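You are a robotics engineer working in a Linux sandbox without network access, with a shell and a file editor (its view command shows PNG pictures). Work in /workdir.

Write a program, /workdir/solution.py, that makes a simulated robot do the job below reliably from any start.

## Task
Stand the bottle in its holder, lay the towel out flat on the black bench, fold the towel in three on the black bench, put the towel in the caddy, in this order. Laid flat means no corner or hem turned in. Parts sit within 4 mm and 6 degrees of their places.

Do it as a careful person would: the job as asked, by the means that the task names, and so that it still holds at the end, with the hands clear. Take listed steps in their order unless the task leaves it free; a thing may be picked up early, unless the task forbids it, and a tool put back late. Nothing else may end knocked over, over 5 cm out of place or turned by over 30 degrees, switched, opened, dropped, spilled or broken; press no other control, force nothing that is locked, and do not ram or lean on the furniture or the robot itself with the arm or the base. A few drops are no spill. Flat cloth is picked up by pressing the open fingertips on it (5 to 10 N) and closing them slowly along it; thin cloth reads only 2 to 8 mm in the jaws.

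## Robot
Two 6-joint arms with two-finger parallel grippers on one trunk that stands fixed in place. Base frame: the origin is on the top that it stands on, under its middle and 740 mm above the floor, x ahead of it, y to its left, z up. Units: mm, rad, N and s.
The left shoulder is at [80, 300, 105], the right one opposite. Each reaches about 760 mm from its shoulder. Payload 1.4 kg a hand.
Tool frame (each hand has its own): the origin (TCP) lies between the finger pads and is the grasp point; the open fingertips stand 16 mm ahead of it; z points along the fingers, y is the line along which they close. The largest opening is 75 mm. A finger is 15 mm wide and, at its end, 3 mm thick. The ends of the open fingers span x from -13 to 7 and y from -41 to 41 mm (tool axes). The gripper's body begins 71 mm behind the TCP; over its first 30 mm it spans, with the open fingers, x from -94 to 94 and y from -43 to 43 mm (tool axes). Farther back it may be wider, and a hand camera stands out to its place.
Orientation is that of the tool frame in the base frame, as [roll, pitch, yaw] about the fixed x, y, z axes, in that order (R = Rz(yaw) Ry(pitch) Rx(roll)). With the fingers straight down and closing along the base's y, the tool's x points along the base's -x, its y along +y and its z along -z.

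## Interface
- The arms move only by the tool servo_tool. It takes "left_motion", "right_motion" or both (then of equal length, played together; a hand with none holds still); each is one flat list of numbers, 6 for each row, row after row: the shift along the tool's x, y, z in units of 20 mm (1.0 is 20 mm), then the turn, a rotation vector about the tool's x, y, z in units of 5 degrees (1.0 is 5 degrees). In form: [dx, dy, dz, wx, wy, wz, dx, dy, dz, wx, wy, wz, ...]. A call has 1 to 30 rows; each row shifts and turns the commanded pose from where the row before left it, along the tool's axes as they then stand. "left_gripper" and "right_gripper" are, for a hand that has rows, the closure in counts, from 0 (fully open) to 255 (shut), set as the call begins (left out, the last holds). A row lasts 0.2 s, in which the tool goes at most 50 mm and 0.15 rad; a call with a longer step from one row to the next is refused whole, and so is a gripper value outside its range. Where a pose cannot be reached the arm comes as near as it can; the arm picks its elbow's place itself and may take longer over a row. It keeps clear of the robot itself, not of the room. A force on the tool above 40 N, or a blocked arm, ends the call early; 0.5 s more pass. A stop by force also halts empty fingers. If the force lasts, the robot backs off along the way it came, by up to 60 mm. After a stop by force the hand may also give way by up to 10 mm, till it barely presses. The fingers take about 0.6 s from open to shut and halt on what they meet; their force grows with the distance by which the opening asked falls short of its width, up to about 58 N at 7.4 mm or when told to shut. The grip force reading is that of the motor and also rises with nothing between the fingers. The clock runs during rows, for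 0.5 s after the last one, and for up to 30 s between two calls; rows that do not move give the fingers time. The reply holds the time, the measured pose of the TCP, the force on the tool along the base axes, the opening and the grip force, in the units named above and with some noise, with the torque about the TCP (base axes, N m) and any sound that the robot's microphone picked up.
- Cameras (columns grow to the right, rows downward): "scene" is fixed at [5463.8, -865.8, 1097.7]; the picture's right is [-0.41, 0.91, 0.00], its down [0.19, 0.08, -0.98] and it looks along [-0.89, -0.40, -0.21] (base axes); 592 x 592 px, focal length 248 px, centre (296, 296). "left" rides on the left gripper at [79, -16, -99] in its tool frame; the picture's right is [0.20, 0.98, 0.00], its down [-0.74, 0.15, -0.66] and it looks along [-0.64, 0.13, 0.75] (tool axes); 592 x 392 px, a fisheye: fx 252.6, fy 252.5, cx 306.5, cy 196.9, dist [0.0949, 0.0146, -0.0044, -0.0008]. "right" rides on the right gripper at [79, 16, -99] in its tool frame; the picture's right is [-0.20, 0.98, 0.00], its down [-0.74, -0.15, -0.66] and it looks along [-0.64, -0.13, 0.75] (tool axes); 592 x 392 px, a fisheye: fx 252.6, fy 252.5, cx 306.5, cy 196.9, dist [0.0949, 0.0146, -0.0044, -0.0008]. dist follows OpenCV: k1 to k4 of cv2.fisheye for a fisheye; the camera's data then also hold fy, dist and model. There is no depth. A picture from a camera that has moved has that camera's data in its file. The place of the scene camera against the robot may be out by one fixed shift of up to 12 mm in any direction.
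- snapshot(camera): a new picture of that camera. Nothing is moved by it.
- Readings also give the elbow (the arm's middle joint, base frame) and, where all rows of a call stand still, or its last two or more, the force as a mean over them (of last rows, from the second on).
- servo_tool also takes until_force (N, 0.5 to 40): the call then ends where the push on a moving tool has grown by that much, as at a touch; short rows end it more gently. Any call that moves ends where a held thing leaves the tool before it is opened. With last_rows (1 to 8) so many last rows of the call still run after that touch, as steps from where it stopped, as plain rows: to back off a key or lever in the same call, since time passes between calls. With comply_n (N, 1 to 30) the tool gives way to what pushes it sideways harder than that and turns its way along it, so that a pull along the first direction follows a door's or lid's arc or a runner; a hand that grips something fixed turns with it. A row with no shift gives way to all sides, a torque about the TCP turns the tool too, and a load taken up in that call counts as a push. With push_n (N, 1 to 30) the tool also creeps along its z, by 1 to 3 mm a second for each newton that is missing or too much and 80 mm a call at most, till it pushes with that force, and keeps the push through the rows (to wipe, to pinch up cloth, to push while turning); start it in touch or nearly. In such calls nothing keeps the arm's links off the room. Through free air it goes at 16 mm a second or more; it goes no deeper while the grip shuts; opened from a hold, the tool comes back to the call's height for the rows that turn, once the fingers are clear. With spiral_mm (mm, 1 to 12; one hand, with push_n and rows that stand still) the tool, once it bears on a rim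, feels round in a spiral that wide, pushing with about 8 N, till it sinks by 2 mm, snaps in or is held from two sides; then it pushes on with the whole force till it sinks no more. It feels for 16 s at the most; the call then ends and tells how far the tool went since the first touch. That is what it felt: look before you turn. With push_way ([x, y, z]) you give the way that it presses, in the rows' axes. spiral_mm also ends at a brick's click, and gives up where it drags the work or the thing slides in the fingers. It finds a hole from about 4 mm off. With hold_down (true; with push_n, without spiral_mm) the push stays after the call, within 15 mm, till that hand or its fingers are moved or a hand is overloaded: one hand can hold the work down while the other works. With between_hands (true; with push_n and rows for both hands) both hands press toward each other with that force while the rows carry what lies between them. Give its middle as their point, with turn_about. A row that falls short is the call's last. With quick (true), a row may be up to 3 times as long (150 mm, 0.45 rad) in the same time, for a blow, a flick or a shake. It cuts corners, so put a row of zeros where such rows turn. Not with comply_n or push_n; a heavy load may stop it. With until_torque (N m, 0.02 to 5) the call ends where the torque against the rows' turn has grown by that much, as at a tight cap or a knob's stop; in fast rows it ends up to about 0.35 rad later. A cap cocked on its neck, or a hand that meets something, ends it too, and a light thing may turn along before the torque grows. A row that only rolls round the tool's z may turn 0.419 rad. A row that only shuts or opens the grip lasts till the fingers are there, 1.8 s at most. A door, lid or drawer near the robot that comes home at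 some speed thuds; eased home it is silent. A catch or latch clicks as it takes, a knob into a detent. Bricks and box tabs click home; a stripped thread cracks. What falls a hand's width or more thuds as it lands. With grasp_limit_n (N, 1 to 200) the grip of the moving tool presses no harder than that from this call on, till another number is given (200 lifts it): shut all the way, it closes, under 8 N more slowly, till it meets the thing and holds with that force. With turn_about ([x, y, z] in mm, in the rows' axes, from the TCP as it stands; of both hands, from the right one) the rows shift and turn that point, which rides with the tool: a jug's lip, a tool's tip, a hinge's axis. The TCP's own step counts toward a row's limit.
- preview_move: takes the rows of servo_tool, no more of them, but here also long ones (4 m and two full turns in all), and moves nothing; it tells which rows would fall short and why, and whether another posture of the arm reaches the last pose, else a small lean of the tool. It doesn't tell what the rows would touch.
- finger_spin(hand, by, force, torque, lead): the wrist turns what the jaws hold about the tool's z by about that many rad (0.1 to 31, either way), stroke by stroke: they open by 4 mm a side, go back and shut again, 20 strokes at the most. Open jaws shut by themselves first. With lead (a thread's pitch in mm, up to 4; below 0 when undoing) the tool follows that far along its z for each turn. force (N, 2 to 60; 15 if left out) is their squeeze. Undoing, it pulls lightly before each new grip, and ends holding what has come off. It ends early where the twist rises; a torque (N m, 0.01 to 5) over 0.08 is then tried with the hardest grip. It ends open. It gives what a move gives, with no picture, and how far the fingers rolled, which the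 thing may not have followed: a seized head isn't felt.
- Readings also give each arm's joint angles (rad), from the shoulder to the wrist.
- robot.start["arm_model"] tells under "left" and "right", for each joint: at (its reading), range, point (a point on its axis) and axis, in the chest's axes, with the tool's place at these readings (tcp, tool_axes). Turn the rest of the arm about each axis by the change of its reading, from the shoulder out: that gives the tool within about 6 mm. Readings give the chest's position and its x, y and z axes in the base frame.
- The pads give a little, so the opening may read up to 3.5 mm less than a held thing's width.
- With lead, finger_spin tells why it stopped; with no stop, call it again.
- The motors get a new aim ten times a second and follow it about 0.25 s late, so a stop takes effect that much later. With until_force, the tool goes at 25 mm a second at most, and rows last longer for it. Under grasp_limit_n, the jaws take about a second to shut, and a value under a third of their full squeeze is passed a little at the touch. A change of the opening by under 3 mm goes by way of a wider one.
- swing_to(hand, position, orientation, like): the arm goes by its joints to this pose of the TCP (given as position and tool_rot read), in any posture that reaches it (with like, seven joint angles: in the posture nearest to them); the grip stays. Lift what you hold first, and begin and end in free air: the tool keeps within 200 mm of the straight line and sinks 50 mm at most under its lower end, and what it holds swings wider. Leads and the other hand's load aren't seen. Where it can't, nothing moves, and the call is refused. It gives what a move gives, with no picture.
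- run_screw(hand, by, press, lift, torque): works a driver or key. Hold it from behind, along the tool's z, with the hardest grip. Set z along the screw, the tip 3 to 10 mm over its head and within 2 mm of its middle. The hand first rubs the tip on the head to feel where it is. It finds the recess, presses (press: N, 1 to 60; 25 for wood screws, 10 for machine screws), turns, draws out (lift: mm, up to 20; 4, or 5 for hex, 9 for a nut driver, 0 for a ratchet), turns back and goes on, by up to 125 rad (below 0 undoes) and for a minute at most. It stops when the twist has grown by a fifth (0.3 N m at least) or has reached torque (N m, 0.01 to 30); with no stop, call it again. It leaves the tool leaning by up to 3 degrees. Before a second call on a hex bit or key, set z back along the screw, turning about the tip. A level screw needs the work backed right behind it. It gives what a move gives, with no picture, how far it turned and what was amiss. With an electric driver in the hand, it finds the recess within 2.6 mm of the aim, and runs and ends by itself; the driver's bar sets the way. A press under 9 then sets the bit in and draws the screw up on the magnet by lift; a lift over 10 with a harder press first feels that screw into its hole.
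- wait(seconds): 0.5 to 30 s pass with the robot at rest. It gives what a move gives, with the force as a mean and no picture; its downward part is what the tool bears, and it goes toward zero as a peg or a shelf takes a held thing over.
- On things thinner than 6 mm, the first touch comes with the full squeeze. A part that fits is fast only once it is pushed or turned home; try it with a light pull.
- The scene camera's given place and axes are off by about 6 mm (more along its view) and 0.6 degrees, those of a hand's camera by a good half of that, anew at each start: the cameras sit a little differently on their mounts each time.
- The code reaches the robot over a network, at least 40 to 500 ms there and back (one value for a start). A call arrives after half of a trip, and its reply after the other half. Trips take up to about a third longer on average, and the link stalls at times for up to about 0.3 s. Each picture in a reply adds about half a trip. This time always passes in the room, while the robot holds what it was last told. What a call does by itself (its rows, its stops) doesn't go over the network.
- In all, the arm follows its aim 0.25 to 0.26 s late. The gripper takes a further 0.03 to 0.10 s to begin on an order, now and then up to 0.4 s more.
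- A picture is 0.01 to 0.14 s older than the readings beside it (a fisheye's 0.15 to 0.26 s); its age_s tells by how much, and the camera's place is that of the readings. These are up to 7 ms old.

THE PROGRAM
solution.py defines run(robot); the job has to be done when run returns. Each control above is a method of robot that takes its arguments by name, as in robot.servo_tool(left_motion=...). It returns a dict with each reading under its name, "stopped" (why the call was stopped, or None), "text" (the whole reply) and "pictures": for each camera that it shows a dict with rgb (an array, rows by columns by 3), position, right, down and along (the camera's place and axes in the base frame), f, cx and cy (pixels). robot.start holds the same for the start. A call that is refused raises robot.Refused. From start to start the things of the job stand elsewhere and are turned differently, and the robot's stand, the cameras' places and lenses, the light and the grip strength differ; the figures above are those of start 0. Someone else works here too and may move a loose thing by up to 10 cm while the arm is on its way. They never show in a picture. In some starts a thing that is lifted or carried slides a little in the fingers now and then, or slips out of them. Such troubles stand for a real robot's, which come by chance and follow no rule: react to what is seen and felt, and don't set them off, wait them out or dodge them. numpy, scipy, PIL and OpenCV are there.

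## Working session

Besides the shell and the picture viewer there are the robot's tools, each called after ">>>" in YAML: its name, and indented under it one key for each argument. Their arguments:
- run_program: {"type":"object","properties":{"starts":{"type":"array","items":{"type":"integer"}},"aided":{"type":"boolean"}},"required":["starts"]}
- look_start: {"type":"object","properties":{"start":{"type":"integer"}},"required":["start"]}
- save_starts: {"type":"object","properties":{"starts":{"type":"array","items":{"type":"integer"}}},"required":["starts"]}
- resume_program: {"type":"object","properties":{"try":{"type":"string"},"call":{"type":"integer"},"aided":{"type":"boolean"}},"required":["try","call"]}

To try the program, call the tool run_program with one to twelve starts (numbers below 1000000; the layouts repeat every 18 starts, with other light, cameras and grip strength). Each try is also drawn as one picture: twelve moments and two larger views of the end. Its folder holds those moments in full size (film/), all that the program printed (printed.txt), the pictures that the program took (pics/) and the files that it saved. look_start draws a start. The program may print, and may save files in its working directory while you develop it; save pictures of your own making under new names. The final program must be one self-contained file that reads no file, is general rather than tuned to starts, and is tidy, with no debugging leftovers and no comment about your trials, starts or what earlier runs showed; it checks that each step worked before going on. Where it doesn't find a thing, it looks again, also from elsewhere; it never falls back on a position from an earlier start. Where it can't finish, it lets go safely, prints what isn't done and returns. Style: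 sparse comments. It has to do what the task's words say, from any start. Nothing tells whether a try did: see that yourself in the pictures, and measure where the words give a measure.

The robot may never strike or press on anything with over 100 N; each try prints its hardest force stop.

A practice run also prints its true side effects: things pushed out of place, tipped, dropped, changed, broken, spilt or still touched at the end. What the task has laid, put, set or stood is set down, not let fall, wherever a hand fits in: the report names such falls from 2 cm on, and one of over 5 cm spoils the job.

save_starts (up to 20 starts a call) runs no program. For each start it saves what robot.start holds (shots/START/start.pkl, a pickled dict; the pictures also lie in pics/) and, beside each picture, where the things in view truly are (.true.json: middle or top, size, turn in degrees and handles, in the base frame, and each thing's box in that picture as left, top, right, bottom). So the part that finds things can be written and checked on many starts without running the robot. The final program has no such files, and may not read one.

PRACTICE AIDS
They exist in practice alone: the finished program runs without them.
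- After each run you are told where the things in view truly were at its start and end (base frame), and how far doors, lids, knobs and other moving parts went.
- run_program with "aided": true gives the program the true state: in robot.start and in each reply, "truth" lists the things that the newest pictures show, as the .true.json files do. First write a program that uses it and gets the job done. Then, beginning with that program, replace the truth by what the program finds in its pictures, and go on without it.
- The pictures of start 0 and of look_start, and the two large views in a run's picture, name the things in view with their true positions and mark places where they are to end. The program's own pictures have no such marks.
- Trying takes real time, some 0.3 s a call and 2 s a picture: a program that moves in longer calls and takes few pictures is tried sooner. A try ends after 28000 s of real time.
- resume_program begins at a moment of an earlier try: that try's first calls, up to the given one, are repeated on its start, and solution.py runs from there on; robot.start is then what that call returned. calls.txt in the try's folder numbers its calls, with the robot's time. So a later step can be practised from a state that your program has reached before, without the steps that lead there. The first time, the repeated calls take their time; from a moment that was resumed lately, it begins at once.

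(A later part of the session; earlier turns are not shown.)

View /workdir/pics/m.png

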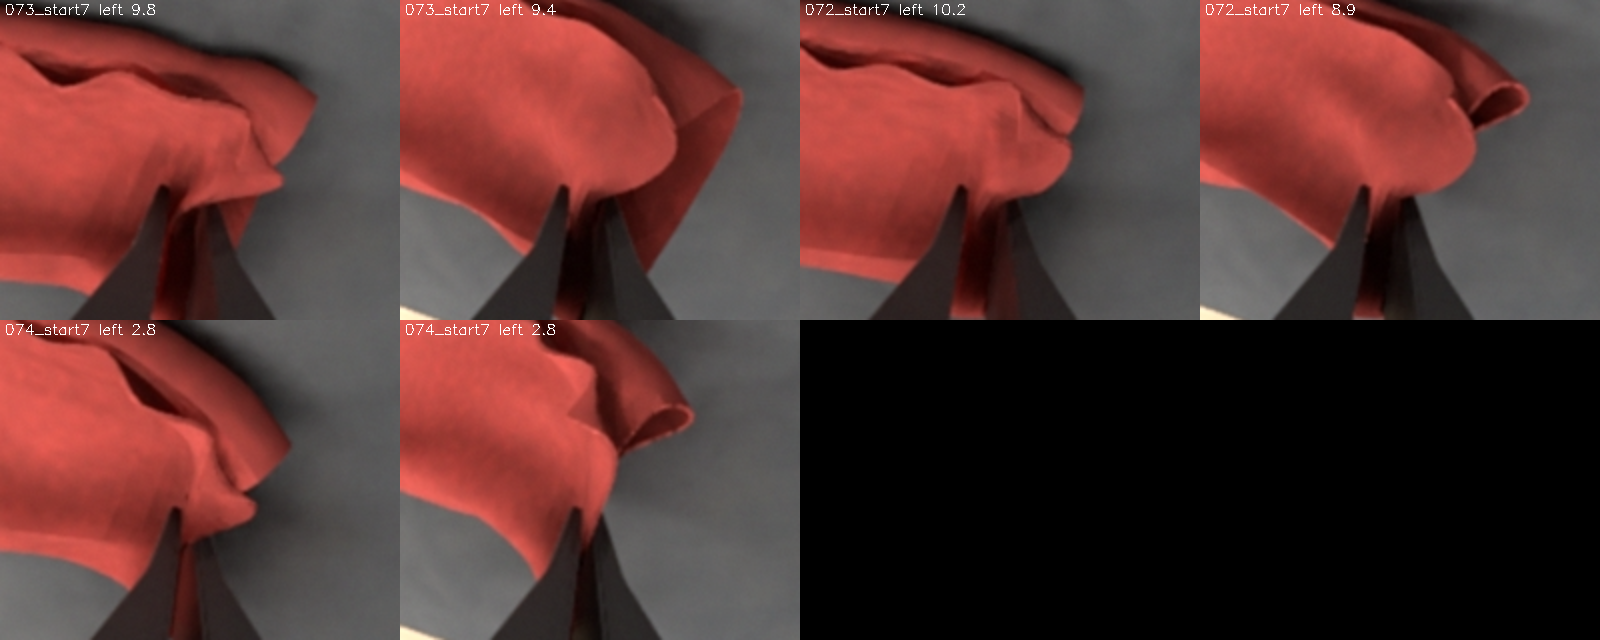

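```bash
cd /workdir/dev; wc -l p*.py; cat mk.sh; cat p6_fold.py; cat t14.py
```

```text
  567 p1_core.py
  257 p2_sight.py
  164 p2_towel.py
  370 p3_bottle.py
  181 p4_cloth.py
  204 p5_flat.py
  250 p6_fold.py
   25 p7_run.py
    6 pin.py
 2024 total
cd /workdir/dev; cat p[1-9]_*.py devlib.py "$@" > ../solution.py; python3 -m py_compile ../solution.py; date


# ---------------------------------------------------------------- folding and stowing

HANG_HEIGHT = 345.0
DEPTHS = [(280, 305), (180, 214), (85, 116)]  # of the towel when flat, folded once and folded twice


def folded(towel, times):
    """The towel as a Sheet if it lies neatly, folded so many times; else None."""
    least, most = DEPTHS[times]
    depth = towel.area * TOWEL
    sheet = Sheet(towel, depth) if least < depth < most else None
    note("folded", times, round(depth), sheet and round(sheet.misfit, 1))
    return sheet if sheet and sheet.misfit < 12 else None


def seen_outline(view):
    close = Towel([view])
    return close.outline[~close.hidden] if close.found else np.zeros((0, 2))


class Flap:
    """A hem in both hands on its way over the towel, toward the two opposite corners."""

    def __init__(self, rig, corners, opposite, toward, tilt):
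        self.rig, self.corners, self.opposite, self.toward, self.tilt = rig, corners, opposite, toward, tilt
        self.places = {hand: rig.pose(hand)[0][:2] for hand in HANDS}

    def inward(self, hand):
        return unit(self.opposite[other(hand)] - self.opposite[hand])

    def pose(self, hand, ahead, z, turned):
        corner = self.corners[hand]
        R = tipped(tipped(corner.axes, corner.along, 12 * DEG * turned), -self.toward, self.tilt * turned)
        return eased(self.rig.arms[hand], (at(self.places[hand] + self.toward * ahead, z), R))

    def go(self, *steps, pace=20):
        """Go through steps of (way ahead of the hands' places, height, share of the hands' tilt)."""
        self.rig.move({hand: [self.pose(hand, *step) for step in steps] for hand in HANDS}, pace, still=1)

    def aim(self, short):
        """Set the hands' places this far short of the opposite corners, which the pinch may have drawn along."""
        check_hold(self.rig)
        for hand in HANDS:
            outline, sides = seen_outline(self.rig.look(hand)), [-self.toward * 150, self.inward(hand) * TOWEL]
            before = self.opposite[hand]
            self.opposite[hand] = meeting(outline, meeting(outline, self.opposite[hand], sides, 45), sides)
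            note("moved", hand, self.opposite[hand] - before)
        across = left_of(self.inward("left"))
        self.toward = across * np.sign(across @ self.toward)
        self.places = {hand: self.opposite[hand] + 16 * self.inward(hand) - short * self.toward for hand in HANDS}

    def excess(self, hand, depth):
        """By how much the towel is still deeper than this, on one hand's side."""
        offsets = seen_outline(self.rig.look(hand)) - self.opposite[hand] + self.toward * depth / 2
        band = offsets[abs(offsets @ self.inward(hand) - 45) < 25] @ self.toward
        fold, edge = band[band < 0], band[band > 0]
        return np.median(edge) - np.median(fold) - depth if min(len(fold), len(edge)) > 15 else 0

    def draw_on(self, depth):
        """Draw the flap on till the fold, which rolls half as fast, leaves the towel this deep."""
        for most in (24, 12):
            more = {hand: np.clip(1.6 * self.excess(hand, depth), -100, most) for hand in HANDS}
            note("more", more); more = {hand: max(0, m) for hand, m in more.items()}
            if max(more.values()) < 5:
                break
            self.places = {hand: place + self.toward * more[hand] for hand, place in self.places.items()}
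            self.go((0, 24, 1))


def fold_over(rig, site, sheet, away):
    """Roll the near hem two thirds across the towel, or the far hem back onto the fold."""
    ends, opposite = ((0, 1), (3, 2))[::1 if away else -1]
    short, tilt, height = (150, 36, 14) if away else (42, 42, 20)
    corners = hem_grips(rig, [sheet.tip(k) for k in ends])
    if not corners:
        return slide(rig, sheet.towel, site.home + sheet.axes[0] * (TOWEL / 2 - sheet.half[0]), -sheet.yaw)
    take_hem(rig, corners, 30)
    flap = Flap(rig, corners, dict(zip(HANDS, map(sheet.meeting, opposite))), sheet.axes[0] * (1 if away else -1), tilt * DEG)
    flap.go((-8, 22, 0), (-4, 42, 0), (42, 45, 0.2))
    flap.aim(short)
    flap.go((-35, 42, 0.65), (0, height + 14, 1))
    if away:
        flap.draw_on(205)
    flap.go((6, height, 1))
    tw(rig, 'over')
    release(rig, 16)
    flap.go((26, height + 3, 1), pace=12)
    lift_off(rig, HANDS, 90)


def fold(rig, site, times):
    """Bring the towel to so many folds, from one fewer."""
    for _ in range(4):
        sheet = folded(site.towel, times - 1)
        if not sheet:
            break
        try:
            note("ACT fold", times)
            fold_over(rig, site, sheet, times == 1)
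        except Trouble as trouble:
            print("folding:", trouble)
            let_go(rig, site)
        if folded(see_towel(rig, site), times):
            return
    raise Trouble("the towel is not neatly folded")


def fold_in_three(rig, site):
    fold(rig, site, 1)
    fold(rig, site, 2)


def find_caddy(rig, site):
    """The caddy, found from the bottle that stands in it."""
    for view in look_round(rig, [OVER_SIDE], [site.main]):
        bottle = standing_bottle(view, FLOOR)
        if bottle is not None:
            site.holder, caddy = bottle.foot[:2], Caddy(view, bottle.foot[:2])
            note("caddy", caddy.bay, round(heading(caddy.axes[0]) / DEG, 1), round(caddy.strength, 3))
            ends = np.array([[at(caddy.bay + x * caddy.axes[0], FLOOR) for x in (-170, 170)]])
            if caddy.strength > 0.04 and view.sample(view.free, ends).min() > 0.5:
                return caddy
    raise Trouble("the caddy is not to be seen")


def hanging(rig, hand, place, z, body, tilt=0):
    """The hand's pose on the end of a strip that runs from it toward body."""
    R = facing(heading(body) + SIDE[hand] * np.pi / 2)
    return eased(rig.arms[hand], (at(place, z), tipped(R, body, tilt * DEG)), body)


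def lift_strip(rig, hand, place, body, floor=0):
    """Pinch the folded towel at one end, through all layers, and lift it till it hangs."""
    pinch(rig, {hand: (place, hanging(rig, hand, place, 0, body)[1])}, floor + 3)
    route = [hanging(rig, hand, place + body * ahead, z, body, tilt)
             for ahead, z, tilt in ((0, 30, 0), (35, 120, 20), (85, 240, 42), (115, HANG_HEIGHT, 52))]
    rig.move({hand: route}, 24, still=2)
    check_hold(rig)
    return route[-1]


def take_strip(rig, hand, strip):
    """Take the folded towel from the bench. Gives the hand's pose and the way that the strip ran."""
    body = -SIDE[hand] * strip.axes[1]
    place = strip.centre - body * (TOWEL / 2 - 12)
    hover(rig, {hand: (place, hanging(rig, hand, place, 0, body)[1])}, 80, 50)
    close = Towel([rig.look(hand)])
    if not close.found:
        raise Trouble("the towel is not where it was")
    along, across = ((close.outline - place) @ axis for axis in (body, left_of(body)))
    end, sides = along[(abs(across) < 25) & (along < 60)], across[(along > 5) & (along < 45)]
    note("end", len(end) and np.median(end), len(sides) and (sides.min(), sides.max()))
    if not (len(end) and len(sides)) or abs(np.median(end) + 12) > 12 or abs(sides.min() + sides.max()) > 24:
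        raise Trouble("the towel is not where it was")
    place = place + body * (np.median(end) + 12) + left_of(body) * (sides.min() + sides.max()) / 2
    return lift_strip(rig, hand, place, body), body


def take_back(rig, site, caddy, cloth):
    """Take a badly laid towel out of the caddy by its near end, and hang it over the bench."""
    hand, inside = site.main, cloth[(abs(cloth) < [165, 70]).all(1)]
    end = inside[inside[:, 0] < np.percentile(inside[:, 0], 0.5) + 24].mean(0) if len(inside) else np.zeros(2)
    if end[0] > -50:
        raise Trouble("the towel cannot be pinched in the caddy")
    place = caddy.bay + np.clip(end * [1, 1.25], [-132, -56], [0, 56]) @ caddy.axes
    hover(rig, {hand: (place, hanging(rig, hand, place, 0, caddy.axes[0])[1])}, 150, 50)
    pose, body = lift_strip(rig, hand, place, caddy.axes[0], FLOOR), np.array([0, -SIDE[hand]])
    over_bench = hanging(rig, hand, site.home + [35, 0] - body * 20, HANG_HEIGHT, body, 52)
    rig.move({hand: circling(rig.arms[hand], pose, over_bench)}, 24, still=2)
    return over_bench, body


def see_tail(rig, site, body):
    """Look at the hanging strip with the other hand: how far its lower end is to the left, and how far down."""
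    rig.swing({site.helper: ACROSS}, {site.helper: 0}, still=4)
    tip = rig.pose(site.main)[0]
    view, plane = rig.look(site.helper), grid(-180, 181, 0, 170, 2.0)[..., :2]
    points = at(tip[:2] + body * 12, 0) + plane @ np.array([at(left_of(body), 0), UP])
    patches = blobs(redness(view.sample(view.rgb, points)) > 0.33, 300)
    if not patches:
        raise Trouble("the towel does not hang from the fingers")
    across, z = plane[tuple(max(patches, key=len).T[::-1])].T
    tail = across[z < z.min() + 70]
    note("tail", tail.min(), tail.max(), z.min(), tip)
    if np.ptp(tail) > 150 or not 240 < tip[2] - z.min() < 310:
        raise Trouble("the towel has come unfolded")
    return (tail.min() + tail.max()) / 2, tip[2] - z.min()


def lay_in(rig, site, caddy, pose, skew, length):
    """Carry the hanging strip over the caddy's large bay and lay it in, far end first."""
    hand, body = site.main, caddy.axes[0]
    path = ((131, HANG_HEIGHT, 52), (131, length + 32, 52), (131, length, 48), (99, length - 38, 42),
            (35, 185, 32), (-29, 120, 20), (-89, 60, 10), (-124, 16, 0))
    route = [hanging(rig, hand, caddy.bay + body * ahead - left_of(body) * skew * min(1, z / length), z, body, tilt)
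             for ahead, z, tilt in path]
    rig.swing({site.helper: ASIDE})
    rig.move({hand: circling(rig.arms[hand], pose, route[0])}, 24, still=5)
    check_hold(rig)
    tw(rig, 'hang')
    bottle = standing_bottle(rig.look(hand), FLOOR)
    note("holder", bottle and bottle.foot, caddy.holder)
    if bottle is not None and norm(bottle.foot[:2] - caddy.holder) > 15:
        raise Trouble("the caddy is not where it was")
    rig.move({hand: route[1:2]}, 15, still=3, exact=True)
    note("aim", route[1][0], rig.pose(hand)[0]); tw(rig, 'aim')
    rig.move({hand: route[2:]}, 18, still=1)
    note("end", route[-1][0], rig.pose(hand)[0]); tw(rig, 'in')
    release(rig, 22)
    lift_off(rig, [hand], 130)


def cloth_at(caddy):
    """Points of the towel in and round the caddy's large bay, along and across it."""
    view = caddy.view
    red = np.vstack(blobs((redness(blur(view.rgb, 0.7)) > 0.36) & view.free, 200) + [np.zeros((0, 2))])
    points = (view.ground(red, FLOOR + 8)[:, :2] - caddy.bay) @ caddy.axes.T
    return points[(abs(points) < [260, 150]).all(1)]


def fills_bay(cloth):
    """Whether these points are those of a folded towel that lies within the bay's walls."""
    low, high = np.percentile(cloth, [0.2, 99.8], 0)
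    note("bay", low, high)
    return (np.maximum(-low, high) < [176, 82]).all() and (high - low > [255, 70]).all() and high[1] - low[1] < 135


def stow(rig, site):
    """Put the folded towel into the caddy."""
    for tries in range(5):
        caddy = find_caddy(rig, site)
        cloth = cloth_at(caddy)
        there = len(cloth) > 500
        tw(rig, 'look'); mark(rig, 'bay' if there else 'caddy')
        if there and fills_bay(cloth):
            return
        strip = not there and folded(see_towel(rig, site) if tries else site.towel, 2)
        if tries == 4 or not (there or strip):
            break
        try:
            note("ACT stow" if strip else "ACT back")
            pose, body = take_strip(rig, site.main, strip) if strip else take_back(rig, site, caddy, cloth)
            tw(rig, 'lifted')
            lay_in(rig, site, caddy, pose, *see_tail(rig, site, body))
        except Trouble as trouble:
            print("stowing:", trouble)
            let_go(rig, site)
    raise Trouble("the towel does not lie folded in the caddy")
TILT=11
def lift_strip(rig, hand, place, body, floor=0):
    pinch(rig, {hand: (place, hanging(rig, hand, place, 0, body, TILT)[1])}, floor + 1)
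    rig.look(hand); note(rig.pose(hand)[0])
    route = [hanging(rig, hand, place + body * ahead, z, body, tilt) for ahead, z, tilt in ((0, 30, TILT), (15, 70, 12))]
    rig.move({hand: route}, 24, still=2); rig.look(hand); tw(rig,'up')
    rig.move({hand: [route[0],hanging(rig, hand, place-body*5, 10, body, 0)]}, 24, still=1)
    release(rig,22); lift_off(rig,[hand],100); rig.swing({hand:ASIDE})
def go(rig):
    site=rig.site; site.towel=Towel(site.views); strip=folded(site.towel,2)
    rig.swing({h:ASIDE for h in HANDS})
    for hand in (site.main,site.helper):
        try: take_strip(rig,hand,strip)
        except Trouble as t: print(t); rig.swing({hand:ASIDE})
```

```bash
cd /workdir/dev; cat p1_core.py; cat p7_run.py; cat t8.py; cat devlib.py
```

```text
from collections import namedtuple
from contextlib import suppress

import cv2
import numpy as np
from scipy.ndimage import gaussian_filter1d, maximum_filter1d

HANDS = ("left", "right")
SIDE = {"left": 1.0, "right": -1.0}
JOINTS = [0, 1, 3, 4, 5, 6]
DEG = np.pi / 180
UP = np.array([0.0, 0.0, 1.0])
TIP = np.array([0.0, 0.0, 16.0])
OPENING = 75.0
ROW = np.repeat([20.0, 5 * DEG], 3)


class Trouble(Exception):
    """A step cannot be done."""


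# ---------------------------------------------------------------- geometry

def turn(vector):
    return cv2.Rodrigues(np.asarray(vector, float))[0]


def turn_of(matrix):
    return cv2.Rodrigues(matrix)[0].ravel()


def squared(matrix):
    u, _, vt = np.linalg.svd(np.asarray(matrix, float))
    return u @ vt


def norm(v):
    return np.linalg.norm(v, axis=-1)


def unit(v):
    return v / (norm(v)[..., None] + 1e-12)


def at(xy, z):
    return np.array([xy[0], xy[1], z], float)


def heading(v):
    return np.arctan2(v[1], v[0])


def way(angle):
    return np.array([np.cos(angle), np.sin(angle)])


def left_of(v):
    return np.array([-v[1], v[0]])


def wrapped(angle, period=2 * np.pi):
    return (angle + period / 2) % period - period / 2


def facing(yaw, lean=0.0, bank=0.0):
    """Fingers down and closing across the heading yaw; lean swings their tips toward it."""
    return turn([0, 0, yaw]) @ turn([0, -lean, 0]) @ turn([bank, 0, 0]) @ np.diag([-1.0, 1.0, -1.0])


def tipped(R, toward, angle):
    """Tool axes with the fingertips swung toward a direction on the bench."""
    return turn(np.cross(at(unit(toward), 0), UP) * angle) @ R


class Arm:
    """Kinematics of one arm. A pose is (fingertip point, tool axes)."""

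    SAG = np.array([0, 0.08, 0.32, 0.15, 0, 0]) * DEG
    BULK = np.array([(0, side * y, z, r) for side in (-1, 1) for y, z, r in ((40, -5, 8), (48, -55, 20), (50, -100, 35))]
                    + [(79, 0, -115, 30)])  # balls round the open hand, from the fingertips in tool axes
    STIFFNESS = np.array([80, 80, 80, 10, 10, 10]) * 1000.0

    def __init__(self, start, hand):
        model, chest = start["arm_model"][hand], np.array(start["chest position"])
        self.zero = np.array(model["at"])[JOINTS]
        self.limits = np.array(model["range"])[JOINTS]
        self.points = np.array(model["point"])[JOINTS] + chest
        self.axes = unit(np.array(model["axis"])[JOINTS])
        self.tool = squared(np.array(model["tool_axes"]).T)
        self.tip = np.array(model["tcp"]) + chest + self.tool @ TIP
        self.base = self.points[0, :2]
        picture = start["pictures"][hand]
        lens = squared(np.array([picture[k] for k in ("right", "down", "along")]).T)
        self.mount = self.tool.T @ (picture["position"] - self.tip), self.tool.T @ lens
        self.tint = np.ones(3, np.float32)  # gains that take the colour cast out of the camera
        self.errors = np.zeros(18)  # joint offsets; the camera's shift and turn; the base's shift and turn

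    def chain(self, q, as_read=False):
        base = np.zeros(6) if as_read else self.errors[12:]
        R, points, axes = turn(base[3:]), [], []
        t = base[:3] + self.points[0] - R @ self.points[0]
        for point, axis, angle in zip(self.points, self.axes, q - self.zero):
            points.append(R @ point + t)
            axes.append(R @ axis)
            R = R @ turn(axis * angle)
            t = points[-1] - R @ point
        return R @ self.tip + t, R @ self.tool, np.array(points), np.array(axes)

    def pose(self, q):
        return self.chain(q)[:2]

    def reported(self, read):
        """The TCP and tool axes that the robot reports at these joint readings."""
        tip, R = self.chain(read, as_read=True)[:2]
        return tip - R @ TIP, R

    def camera(self, q):
        tip, R = self.pose(q)
        return tip + R @ (self.mount[0] + self.errors[6:9]), R @ turn(self.errors[9:12]) @ self.mount[1]

    def error(self, q):
        """True joint angles less the read ones: offsets, and sag under the arm's weight."""
        _, R, P, A = self.chain(q)
        centres = np.vstack([(P[1:4] + P[2:5]) / 2, P[5], P[5] + R @ [10, 0, 40]])
        weights = np.triu(np.ones((6, 5)), -1) * [12.8, 9.8, 3.9, 3.9, 6.9]
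        levers = (weights @ centres - weights.sum(1)[:, None] * P) / 1000
        return self.errors[:6] + self.SAG * (levers[:, 0] * A[:, 1] - levers[:, 1] * A[:, 0])

    def pushing(self, q, force):
        """The aim for the soft joints that makes the fingertips push with this force at q."""
        tip, _, P, A = self.chain(q)
        return q + np.cross(A, tip - P) @ force / self.STIFFNESS

    def balls(self, q):
        """Centres and radii of balls round the hand, the wrist and the forearm."""
        tip, R, P, A = self.chain(q)
        motor = P[4] + 28 * A[4] * np.sign(A[4] @ (P[4] - P[5]))
        centres = np.vstack([tip + self.BULK[:, :3] @ R.T, np.linspace(P[2], P[3], 6), P[4:], motor])
        return centres, np.r_[self.BULK[:, 3], np.full(9, 40)]

    def mast_gap(self, q):
        """Room left to the mast: a thick foot, then a pole that leans back."""
        centres, radii = self.balls(q)
        above = np.maximum(0, centres[:, 2] - radii - 105)
        return (np.hypot(centres[:, 0] + 0.3 * above, centres[:, 1]) - radii - np.interp(above, [0, 20], [50, 30])).min()

    def solve(self, pose, seed=None, margin=0.04):
        """True joint angles for a pose, or None."""
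        if seed is None:
            bearing = heading(pose[0][:2] - self.base) * self.axes[0, 2]
            seed = np.r_[bearing, 0.4, 1.6, 0.9, 1.57, 0]
        q = np.array(seed, float)
        low, high = (self.limits + self.error(q)[:, None] + [margin, -margin]).T
        for _ in range(40):
            tip, R, P, A = self.chain(q)
            miss = np.r_[pose[0] - tip, 200 * turn_of(pose[1] @ R.T)]
            if norm(miss) < 0.1:
                return q
            J = np.vstack([np.cross(A, tip - P).T, 200 * A.T])
            step = np.linalg.solve(J.T @ J + 30 * np.eye(6), J.T @ miss)
            q, last = np.clip(q + step / max(1, abs(step).max() / 0.5), low, high), q
            if norm(q - last) < 1e-4:
                break
        return None


# ---------------------------------------------------------------- pictures

class View:
    """One picture of a hand's fisheye camera, placed by the calibrated arm."""

    # The fingers and the body in the left camera, with a margin, as (shut, open); mirrored for the right one.
    GRIPPER = np.array([[[(304, 143), (320, 150), (315, 325), (180, 320), (205, 265), (226, 242)],
                         [(236, 132), (252, 140), (226, 325), (140, 345), (104, 268), (120, 238)]],
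                        [[(298, 160), (314, 145), (330, 156), (392, 262), (412, 325), (295, 325)],
                         [(356, 175), (376, 158), (392, 168), (470, 262), (492, 322), (343, 330)]],
                        [[(172, 312), (295, 305), (312, 292), (440, 325), (440, 400), (175, 400)],
                         [(140, 335), (295, 312), (312, 290), (492, 310), (448, 400), (175, 400)]]]) - [306.5, 196.9]

    def __init__(self, picture, hand, arm, read, width):
        self.raw, self.hand, self.arm, self.read = np.asarray(picture["rgb"]), hand, arm, read
        self.focal = np.array([picture["f"], picture["fy"]])
        self.centre = np.array([picture["cx"], picture["cy"]])
        self.dist = picture["dist"]
        self.play = np.zeros(6)
        free = np.zeros(self.raw.shape[:2], np.uint8)
        cv2.circle(free, tuple(int(c) for c in self.centre), int(1.21 * self.focal[0]), 1, -1)
        self.lens = free > 0
        for shut, wide in self.GRIPPER * [SIDE[hand], 1] * self.focal / 252.6 + self.centre:
            cv2.fillPoly(free, [(shut + (wide - shut) * width / OPENING).astype(np.int32)], 0)
        self.free = free > 0
        self.place()

    @property
    def rgb(self):
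        return self.raw * self.arm.tint

    def place(self):
        self.q = self.read + self.arm.error(self.read) + self.play
        self.eye, self.axes = self.arm.camera(self.q)

    def bent(self, angle):
        k, a = self.dist, np.minimum(angle, 1.5) ** 2
        return angle * (1 + a * (k[0] + a * (k[1] + a * (k[2] + a * k[3]))))

    def pixel(self, points):
        local = (np.asarray(points, float) - self.eye) @ self.axes
        angle = np.arctan2(norm(local[..., :2]), local[..., 2])
        return self.centre + self.focal * unit(local[..., :2]) * self.bent(angle)[..., None]

    def local_ray(self, pixels):
        m = (np.asarray(pixels, float) - self.centre) / self.focal
        table = np.linspace(0, 1.5, 600)
        angle = np.interp(norm(m), self.bent(table), table)[..., None]
        return np.concatenate([unit(m) * np.sin(angle), np.cos(angle)], -1)

    def ray(self, pixels):
        return self.local_ray(pixels) @ self.axes.T

    def ground(self, pixels, z=0.0):
        ray = self.ray(pixels)
        return self.eye + ray * ((z - self.eye[2]) / np.minimum(ray[..., 2:], -1e-3))

    def sample(self, image, points):
        uv = self.pixel(points).astype(np.float32)
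        flat = uv.reshape(-1, uv.shape[-2], 2)
        out = cv2.remap(np.asarray(image, np.float32), flat, None, cv2.INTER_LINEAR)
        return out.reshape(uv.shape[:-1] + image.shape[2:])


def grid(x0, x1, y0, y1, step, z=0.0):
    X, Y = np.meshgrid(np.arange(x0, x1, step), np.arange(y0, y1, step), indexing="ij")
    return np.stack([X, Y, np.full(X.shape, z)], -1).astype(float)


def blur(image, sigma):
    return cv2.GaussianBlur(np.asarray(image, np.float32), (0, 0), sigma)


def disc(radius):
    return cv2.getStructuringElement(cv2.MORPH_ELLIPSE, (2 * radius + 1, 2 * radius + 1))


def shrunk(mask, radius):
    return cv2.erode(mask.astype(np.uint8), disc(radius)) > 0


def grown(mask, radius):
    return cv2.dilate(mask.astype(np.uint8), disc(radius)) > 0


# ---------------------------------------------------------------- self-calibration

GRAIN = grid(-160, 680, -760, 760, 2.0)


def bench_grain(view):
    """The bench's faint mottling seen from above, and where it shows."""
    smooth = blur(view.rgb, 1.2) + 4
    level = np.log(smooth.mean(2))
    slope = np.hypot(*np.gradient(level))
    plain = view.free & (smooth.max(2) < 1.42 * smooth.min(2)) & (smooth.mean(2) < 160) & (slope < 0.022)
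    near = norm(GRAIN - view.eye) ** 2 < 1000 * view.eye[2]
    mask = ((view.sample(shrunk(plain, 2), GRAIN) > 0.99) & near).astype(np.float32)
    level = view.sample(np.log(view.rgb.mean(2) + 4), GRAIN) * mask
    grain = blur(level, 1) / (blur(mask, 1) + 1e-4) - blur(level, 5) / (blur(mask, 5) + 1e-4)
    grain = np.clip(grain, -0.04, 0.04) * mask
    return grain / (np.sqrt(blur(grain ** 2, 8) / (blur(mask, 8) + 1e-3)) + 0.002), mask


def match_grain(first, second, reach, half=20):
    """Pairs of bench points at which two views show the same patch."""
    (a, mask_a), (b, mask_b) = first, second
    shared = cv2.blur(mask_a * mask_b, (2 * half, 2 * half))
    edge, pairs = half + reach, []
    for x in range(edge, a.shape[0] - edge, half):
        for y in range(edge, a.shape[1] - edge, half):
            if shared[x, y] < 0.6:
                continue
            fit = cv2.matchTemplate(b[x - edge:x + edge, y - edge:y + edge],
                                    a[x - half:x + half, y - half:y + half], cv2.TM_CCORR_NORMED)
            _, peak, _, (j, i) = cv2.minMaxLoc(fit)
            if peak > 0.5 and 0 < i < 2 * reach and 0 < j < 2 * reach:
                sides = np.array([[fit[i - 1, j], fit[i + 1, j]], [fit[i, j - 1], fit[i, j + 1]]])
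                fine = (sides[:, 1] - sides[:, 0]) / (4 * peak - 2 * sides.sum(1) + 1e-9)
                pairs.append((GRAIN[x, y], GRAIN[x, y] + at(2 * (fine + [i - reach, j - reach]), 0)))
    return np.array(pairs).reshape(-1, 2, 3)


def cross_matrix(vectors):
    return np.cross(np.eye(3), vectors[..., None, :])


class Calibration:
    """Fits the arms' errors so that all views agree on the bench's mottling."""

    SPREAD = np.repeat([1.5 * DEG, 3.0, 0.4 * DEG, 4.0, 0.5 * DEG], [6, 3, 3, 3, 3])
    PLAY = 0.15 * DEG

    def __init__(self, views):
        self.views, self.values = list(views), np.zeros(36 + 6 * len(views))
        for reach in (36, 12, 4):
            self.grains, self.links = [], []
            for i in range(len(views)):
                self.link(i, reach)
            self.agreed = self.adjust(reach, 12)

    def add(self, view):
        self.views.append(view)
        self.values = np.r_[self.values, np.zeros(6)]
        self.link(len(self.views) - 1, 8)
        self.adjust(4, 5)

    def link(self, i, reach):
        a = self.views[i]
        self.grains.append(bench_grain(a))
        for j, b in enumerate(self.views[:min(i, 20)]):
            pairs = match_grain(self.grains[i], self.grains[j], reach)
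            if len(pairs) >= 3:
                self.links.append((i, j, unit(pairs[:, 0] - a.eye) @ a.axes, unit(pairs[:, 1] - b.eye) @ b.axes))

    def motion(self, i):
        """Which values move the camera of view i, and how."""
        view = self.views[i]
        _, R, P, A = view.arm.chain(view.q)
        joints = np.vstack([np.cross(A, view.eye - P).T, A.T])
        base = np.eye(6)
        base[:3, 3:] = -cross_matrix(view.eye - P[0])
        index = np.r_[18 * HANDS.index(view.hand) + np.arange(18), 36 + 6 * i + np.arange(6)]
        return index, np.hstack([joints, np.kron(np.eye(2), R), base, joints])

    def adjust(self, reach, rounds):
        spread = np.r_[self.SPREAD, self.SPREAD, np.full(len(self.values) - 36, self.PLAY)]
        for k in range(rounds):
            motions = [self.motion(i) for i in range(len(self.views))]
            H, slope, agreed = np.diag(spread ** -2.0), self.values / spread ** 2, 0
            tolerance = max(0.7, reach * 0.5 * 0.65 ** k) / 250
            for i, j, rays_a, rays_b in self.links:
                a, b = self.views[i], self.views[j]
                rays = rays_a @ a.axes.T
                drops = -rays * (a.eye[2] / rays[:, 2:])
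                slide = np.eye(3) - (rays / rays[:, 2:])[:, :, None] * UP
                seen = a.eye + drops - b.eye
                along = unit(seen)
                across = (np.eye(3) - along[:, :, None] * along[:, None]) / norm(seen)[:, None, None]
                by_a = across @ np.concatenate([slide, -slide @ cross_matrix(drops)], 2)
                by_b = np.concatenate([-across, cross_matrix(along)], 2)
                J = np.hstack([by_a.reshape(-1, 6) @ motions[i][1], by_b.reshape(-1, 6) @ motions[j][1]])
                index = np.r_[motions[i][0], motions[j][0]]
                miss = along - rays_b @ b.axes.T
                weight = np.repeat((tolerance / (tolerance ** 2 + norm(miss) ** 2)) ** 2, 3)
                np.add.at(H, np.ix_(index, index), J.T @ (J * weight[:, None]))
                np.add.at(slope, index, J.T @ (weight * miss.ravel()))
                agreed += np.sum(norm(miss) < 1 / 250)
            self.values = self.values - np.linalg.solve(H, slope)
< truncated lines 356-377 >
...elf.now = robot, robot.start
        self.arms = {hand: Arm(robot.start, hand) for hand in HANDS}
        self.sent = {hand: self.read(hand) for hand in HANDS}  # joint readings last asked for
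        self.adrift = set(HANDS)  # hands whose commanded pose is only roughly known
        self.laden = set()  # hands that have pinched the towel
        self.calibration = None

    def read(self, hand):
        return np.array(self.now[hand + "_joint angles"])[JOINTS]

    def joints(self, hand):
        return self.read(hand) + self.arms[hand].error(self.read(hand))

    def aim(self, hand):
        return self.sent[hand] + self.arms[hand].error(self.sent[hand])

    def pose(self, hand):
        return self.arms[hand].pose(self.joints(hand))

    def width(self, hand):
        return self.now[hand + "_gripper_width"]

    def force(self, hand):
        return np.array(self.now[hand + "_ft_force"])

    def look(self, hand, learn=False):
        picture = self.robot.snapshot(camera=hand)["pictures"][hand]
        view = View(picture, hand, self.arms[hand], self.read(hand), self.width(hand))
        if learn:
            self.calibration.add(view)
        return view

    def send(self, rows, widths=None, **options):
        """Play rows of (shift in mm, turn in rad); tells why they stopped, if they did."""
        count = max([len(r) for r in rows.values()] + [1])
        hands = set(rows) | set(widths or ())
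        for first in range(0, count, 30):
            call = dict(options)
            for hand in hands:
                block = np.zeros((min(30, count - first), 6))
                part = np.reshape(rows.get(hand, []), (-1, 6))[first:first + 30]
                block[:len(part)] = part / ROW
                call[hand + "_motion"] = block.ravel().tolist()
                if widths and hand in widths:
                    call[hand + "_gripper"] = int(round(255 * np.clip(1 - widths[hand] / OPENING, 0, 1)))
            try:
                self.now = self.robot.servo_tool(**call)
            except self.robot.Refused as refusal:
                return f"refused: {refusal}"
            if self.now["stopped"] or "out of reach" in self.now["text"]:
                return self.now["stopped"] or "out of reach"
        return None

    def rows(self, hand, path):
        arm = self.arms[hand]
        poses = [arm.reported(read) for read in [self.sent[hand]] + [q - arm.error(q) for q in path]]
        return np.array([np.r_[Ra.T @ (b - a), turn_of(Ra.T @ Rb)] for (a, Ra), (b, Rb) in zip(poses, poses[1:])])

    def play(self, paths, widths=None, still=0, **options):
        """Follow lists of true joint angles."""
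        rows = {}
        for hand, path in paths.items():
            rows[hand] = np.vstack([self.rows(hand, path), np.zeros((still, 6))])
            self.sent[hand] = path[-1] - self.arms[hand].error(path[-1])
        stopped = self.send(rows, widths, **options)
        if stopped:
            self.sent.update({hand: self.read(hand) for hand in paths})
            self.adrift |= set(paths)
            raise Trouble(f"a move was stopped ({stopped})")

    def grip(self, widths, rows=4, **options):
        self.send({hand: np.zeros((rows, 6)) for hand in widths}, widths, **options)

    def arms_gap(self, left, right):
        (a, radii_a), (b, radii_b) = self.arms["left"].balls(left), self.arms["right"].balls(right)
        return (norm(a[:, None] - b) - radii_a[:, None] - radii_b).min()

    def clear(self, routes, slack=10):
        """Whether the hands can go through these poses, even if they miss the last ones by the slack."""
        rows, stations = {}, {}
        for hand, route in routes.items():
            point, R = route[-1]
            misses = [(point + at(way(k * 60 * DEG) * slack * [1, SIDE[hand]], 0), R) for k in range(6)]
            joints = [self.arms[hand].solve(pose, margin=0.01) for pose in route + misses]
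            if any(q is None for q in joints):
                return False
            path = list(np.linspace(self.aim(hand), joints[0], 9)[1:]) + joints[1:]
            rows[hand + "_motion"] = (self.rows(hand, path) / ROW).ravel().tolist()
            stations[hand] = joints[:len(route)]
        if len(routes) == 2 and min(map(self.arms_gap, stations["left"], stations["right"])) < 9:
            return False
        try:
            return "every row is in reach" in self.robot.preview_move(**rows)["text"]
        except self.robot.Refused:
            return False

    def jump(self, hand, read):
        """Go to these joint readings by a way that the robot picks itself."""
        tcp, R = self.arms[hand].reported(read)
        rpy = [np.arctan2(R[2, 1], R[2, 2]), -np.arcsin(R[2, 0]), np.arctan2(R[1, 0], R[0, 0])]
        try:
            self.now = self.robot.swing_to(hand=hand, position=tcp.tolist(), orientation=[float(a) for a in rpy],
                                           like=np.insert(read, 2, 0).tolist())
        except self.robot.Refused:
            return
        self.sent[hand] = read
        self.adrift.discard(hand)

    def anchor(self, hands):
        """Rows are relative, so after a stop the commanded pose is set anew, in free air."""
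        for hand in sorted(self.adrift & set(hands)):
            self.jump(hand, self.read(hand))

    def arcs(self, goals, pace=42):
        count = 1
        for hand, goal in goals.items():
            poses = [self.arms[hand].pose(q) for q in np.linspace(self.aim(hand), goal, 13)]
            count = max(count, int(12 * max(steps_for(a, b, pace) for a, b in zip(poses, poses[1:]))) + 1)
        return {hand: list(np.linspace(self.aim(hand), goal, count + 1)[1:]) for hand, goal in goals.items()}

    def swing(self, goals, widths=None, pace=42, still=0):
        """Go to true joint angles through free air, straight in joint space."""
        self.anchor(goals)
        if widths or any(abs(goal - self.aim(hand)).max() > 1e-3 for hand, goal in goals.items()):
            self.play(self.arcs(goals, pace), widths, still)

    def plan(self, routes, pace=30, starts=None):
        """Joint paths along straight lines through each hand's poses, or None if out of reach."""
        starts = starts or {hand: self.aim(hand) for hand in routes}
        chains = {hand: [self.arms[hand].pose(starts[hand])] + list(route) for hand, route in routes.items()}
        paths = {hand: [starts[hand]] for hand in routes}
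        for k in range(len(next(iter(routes.values())))):
            count = int(max(steps_for(c[k], c[k + 1], pace) for c in chains.values())) + 1
            for hand, chain in chains.items():
                for t in np.arange(1, count + 1) / count:
                    q = self.arms[hand].solve(between(chain[k], chain[k + 1], t), paths[hand][-1], 0.0)
                    if q is None:
                        return None
                    paths[hand].append(q)
        return {hand: path[1:] for hand, path in paths.items()}

    def lag(self, hand):
        """How far friction and load keep the joints behind their aim."""
        return np.clip(self.aim(hand) - self.joints(hand), -2 * DEG, 2 * DEG)

    def move(self, routes, pace=30, widths=None, still=0, exact=False, **options):
        """Follow straight lines; an exact move makes up for the present lag."""
        lags = {hand: self.lag(hand) * exact for hand in routes}
        paths = self.plan(routes, pace, {hand: self.aim(hand) - lags[hand] for hand in routes})
        if paths is None:
            raise Trouble("a place is out of reach")
        self.play({hand: [q + lags[hand] for q in path] for hand, path in paths.items()}, widths, still, **options)

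    def settle(self, poses, within=2.0):
        for _ in range(3):
            off = {hand: [pose] for hand, pose in poses.items() if norm(self.pose(hand)[0] - pose[0]) > within}
            if off:
                self.move(off, 15, still=1, exact=True)


OVER_MIDDLE = np.array([0.2, -0.2, 1.27, 1.43, 1.05, 1.62])
OVER_SIDE = np.array([-0.45, -0.15, 1.15, 1.43, 1.97, -1.95])
OVERVIEW = np.array([-0.35, -0.3, 1.35, 1.43, 1.1, 1.95])
ACROSS = np.array([-0.69, -0.21, 2.51, 1.14, 0.27, 1.56])
PARKED = np.array([0.1, -0.1, 1.45, 1.25, 1.57, 0.0])
ASIDE = np.array([-0.6, -0.1, 1.45, 1.25, 1.57, 0.0])
TOUR = [OVER_MIDDLE, np.array([-0.63, -0.72, 2.46, 1.33, 0.28, 1.17]), np.array([-0.01, 0.44, 1.46, 1.2, 0.17, 0.5]),
        np.array([0.9, -0.37, 1.85, 1.25, 1.61, -1.48]), OVER_SIDE]


def balance(rig):
    for hand, arm in rig.arms.items():
        bench = [view.sample(view.raw, GRAIN)[mask > 0][::20]
                 for view, (_, mask) in zip(rig.calibration.views, rig.calibration.grains) if view.hand == hand]
        colours = np.vstack(bench) + 1
        arm.tint = np.median(colours.mean(1, keepdims=True) / colours, 0)


def survey(rig):
    """Look from several postures, calibrate, and return the views."""
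    rig.swing({hand: PARKED for hand in HANDS})
    views = []
    for goals in list(zip(TOUR, TOUR[::-1])) + [(OVERVIEW, OVERVIEW)]:
        rig.swing(dict(zip(HANDS, goals)), still=2)
        views += [rig.look(hand) for hand in HANDS]
    rig.swing({hand: PARKED for hand in HANDS})
    rig.calibration = Calibration(views)
    if rig.calibration.agreed < 60:
        raise Trouble("the cameras could not be calibrated on the bench")
    balance(rig)
    return views


# ---------------------------------------------------------------- the job

STEPS = [("stand the bottle in its holder", stand_bottle), ("lay the towel out flat", lay_flat),
         ("fold the towel in three", fold_in_three), ("put the towel in the caddy", stow)]
SETBACKS = 4


def do_job(rig, site=None, done=0):
    for _ in range(SETBACKS):
        try:
            site = site or Site(rig)
            for _, step in STEPS[done:]:
                step(rig, site)
                done += 1
            break
        except Exception as trouble:
            print(f"could not {STEPS[done][0]}: {trouble}")
            note(traceback.format_exc())
            let_go(rig, site)
            done = min(done, 1)  # after any setback with the towel, it is laid out anew
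    with suppress(Trouble):
        rig.swing(dict.fromkeys(HANDS, PARKED), dict.fromkeys(HANDS, OPENING))
    print("not done: " + ", ".join(name for name, _ in STEPS[done:]) if STEPS[done:] else "all done")
def go(rig):
    done=0
    if rig.stage is None:
        rig.site=Site(rig); mark(rig,'surveyed')
    site=rig.site
    if rig.stage in ('look','caddy','bay'):
        site.towel=Towel(site.views); done=1
        if rig.stage!='look' or folded(site.towel,2): done=3
        elif folded(site.towel,1): fold(rig,site,2); done=3
    do_job(rig,site,done)
    note("ACT DONE")


import pickle, time, os, traceback, gzip
np.set_printoptions(precision=1,suppress=True,linewidth=170)
RIG=[]
def note(*a):
    print(f'#{RIG[0].robot.n()} t={RIG[0].now["clock"]}',*a,file=open('notes.txt','a'))
class Spy:
    def __init__(s,robot,offset=0):
        s._r=robot; s.start=robot.start; s.Refused=robot.Refused; s.log=[('start',{},robot.start)]; s.offset=offset
    def n(s): return len(s.log)-1+s.offset
    def __getattr__(s,name):
        def f(**kw):
            t=time.time(); r=getattr(s._r,name)(**kw); r['_real']=time.time()-t; r['_sent']=dict(RIG[0].sent) if RIG else None; s.log.append((name,kw,r))
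            if r.get('stopped'): note('   [stopped]',r['stopped'])
            for l in r.get('text','').split('\n') if name!='preview_move' else ():
                if 'out of reach' in l: note('   [short]',l)
            return r
        return f
def thing(rig,name,key='centre'):
    for _,_,r in rig.robot.log[::-1]:
        for t in r.get('truth') or []:
            if name in t['name'] and key in t: return t
def show(rig,h,tag=''):
    p,R=rig.pose(h); print(f'#{rig.robot.n()} t={rig.now["clock"]} {tag} {h} tip',p,'z',(R[:,2]*100),'F',rig.force(h),'w',rig.width(h),rig.now[h+'_gripper_force'])
def tw(rig,tag=''):
    t=thing(rig,'towel')
    if t: note(tag,'TOWEL',np.array(t['own_corners']).astype(int).tolist(),'open',t['lies_open'],'top',t['top_z'])
    return t
class _P(pickle.Pickler):
    def persistent_id(s,o):
        if isinstance(o,Spy): return 'SPY'
        if isinstance(o,type) and globals().get(o.__name__) is o: return o.__name__
        if isinstance(o,np.ndarray) and o.shape==GRAIN.shape[:2] or isinstance(o,Towel): return 'NONE'
def _load(path,spy,light=False):
    class U(pickle.Unpickler):
        def persistent_load(s,k): return spy if k=='SPY' else None if k=='NONE' else globals()[k]
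    rig=U(open(path,'rb')).load()
    if 'aim' in rig.__dict__:
        aim=rig.__dict__.pop('aim'); rig.sent={h:aim[h]-(rig.arms[h].error(aim[h])-rig.arms[h].errors[:6]) for h in HANDS}
    for v in (rig.calibration.views if rig.calibration else [])+list(getattr(getattr(rig,'site',None),'views',[])):
        if 'rgb' in v.__dict__: v.raw=v.__dict__.pop('rgb')
    if not hasattr(rig,'laden'): rig.laden=set()
    if hasattr(rig,'site'): rig.site.home=np.array([min(rig.site.front - TOWEL / 2 - 6, 305), 0])
    old=not hasattr(rig.arms['left'],'tint')
    for a in rig.arms.values() if old else (): a.tint=np.ones(3,np.float32)
    if rig.calibration and not light:
        rig.calibration.grains=[bench_grain(v) for v in rig.calibration.views]
        if old: balance(rig)
    return rig
def mark(rig,tag=''):
    note('MARK',tag)
    _P(open(f'state_{rig.robot.n()}.pkl','wb'),4).dump(rig)
def run(robot):
    if 'STATE' in globals():
        spy=Spy(robot,1000); rig=_load(STATE,spy); rig.stage='any'; rig.now=spy.wait(seconds=0.5) if 0 else robot.wait(seconds=0.5); rig.sent={h:rig.read(h) for h in HANDS}; rig.adrift=set(HANDS)
    elif robot.start.get('clock',0)>0:
        import glob,re
        best=None
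        for f in sorted(glob.glob('/workdir/runs/*/notes.txt'))[::-1]:
            for m in re.finditer(r'#(\d+) t=([\d.]+) MARK (\w*)',open(f).read()):
                if abs(float(m[2])-robot.start["clock"])<4 and best is None:
                    spy=Spy(robot,int(m[1])); rig=_load(os.path.dirname(f)+f'/state_{m[1]}.pkl',spy)
                    if 'left_position' not in robot.start or all(abs(np.array(rig.now[h+'_joint angles'])-robot.start[h+'_joint angles']).max()<0.01 for h in HANDS): best=f,m[1],m[3]
        if best is None: print("NO STATE",robot.start["clock"],list(robot.start),robot.start.get("left_joint angles")); return
        if 'left_position' in robot.start: rig.now=robot.start
        rig.stage=best[2]; print('from',best[0].split('/')[3],*best[1:],file=open('notes.txt','a'))
    else: spy=Spy(robot); rig=Rig(spy); rig.stage=None
    RIG.append(rig)
    try: go(rig)
    except Trouble as t: print('TROUBLE',t); note(traceback.format_exc())
    except Exception: print(traceback.format_exc()[-600:])
    finally:
        pickle.dump(spy.log,open('log.pkl','wb')); mark(rig,'end')
        note('real time in calls',round(sum(r.get('_real',0) for _,_,r in spy.log)))
```

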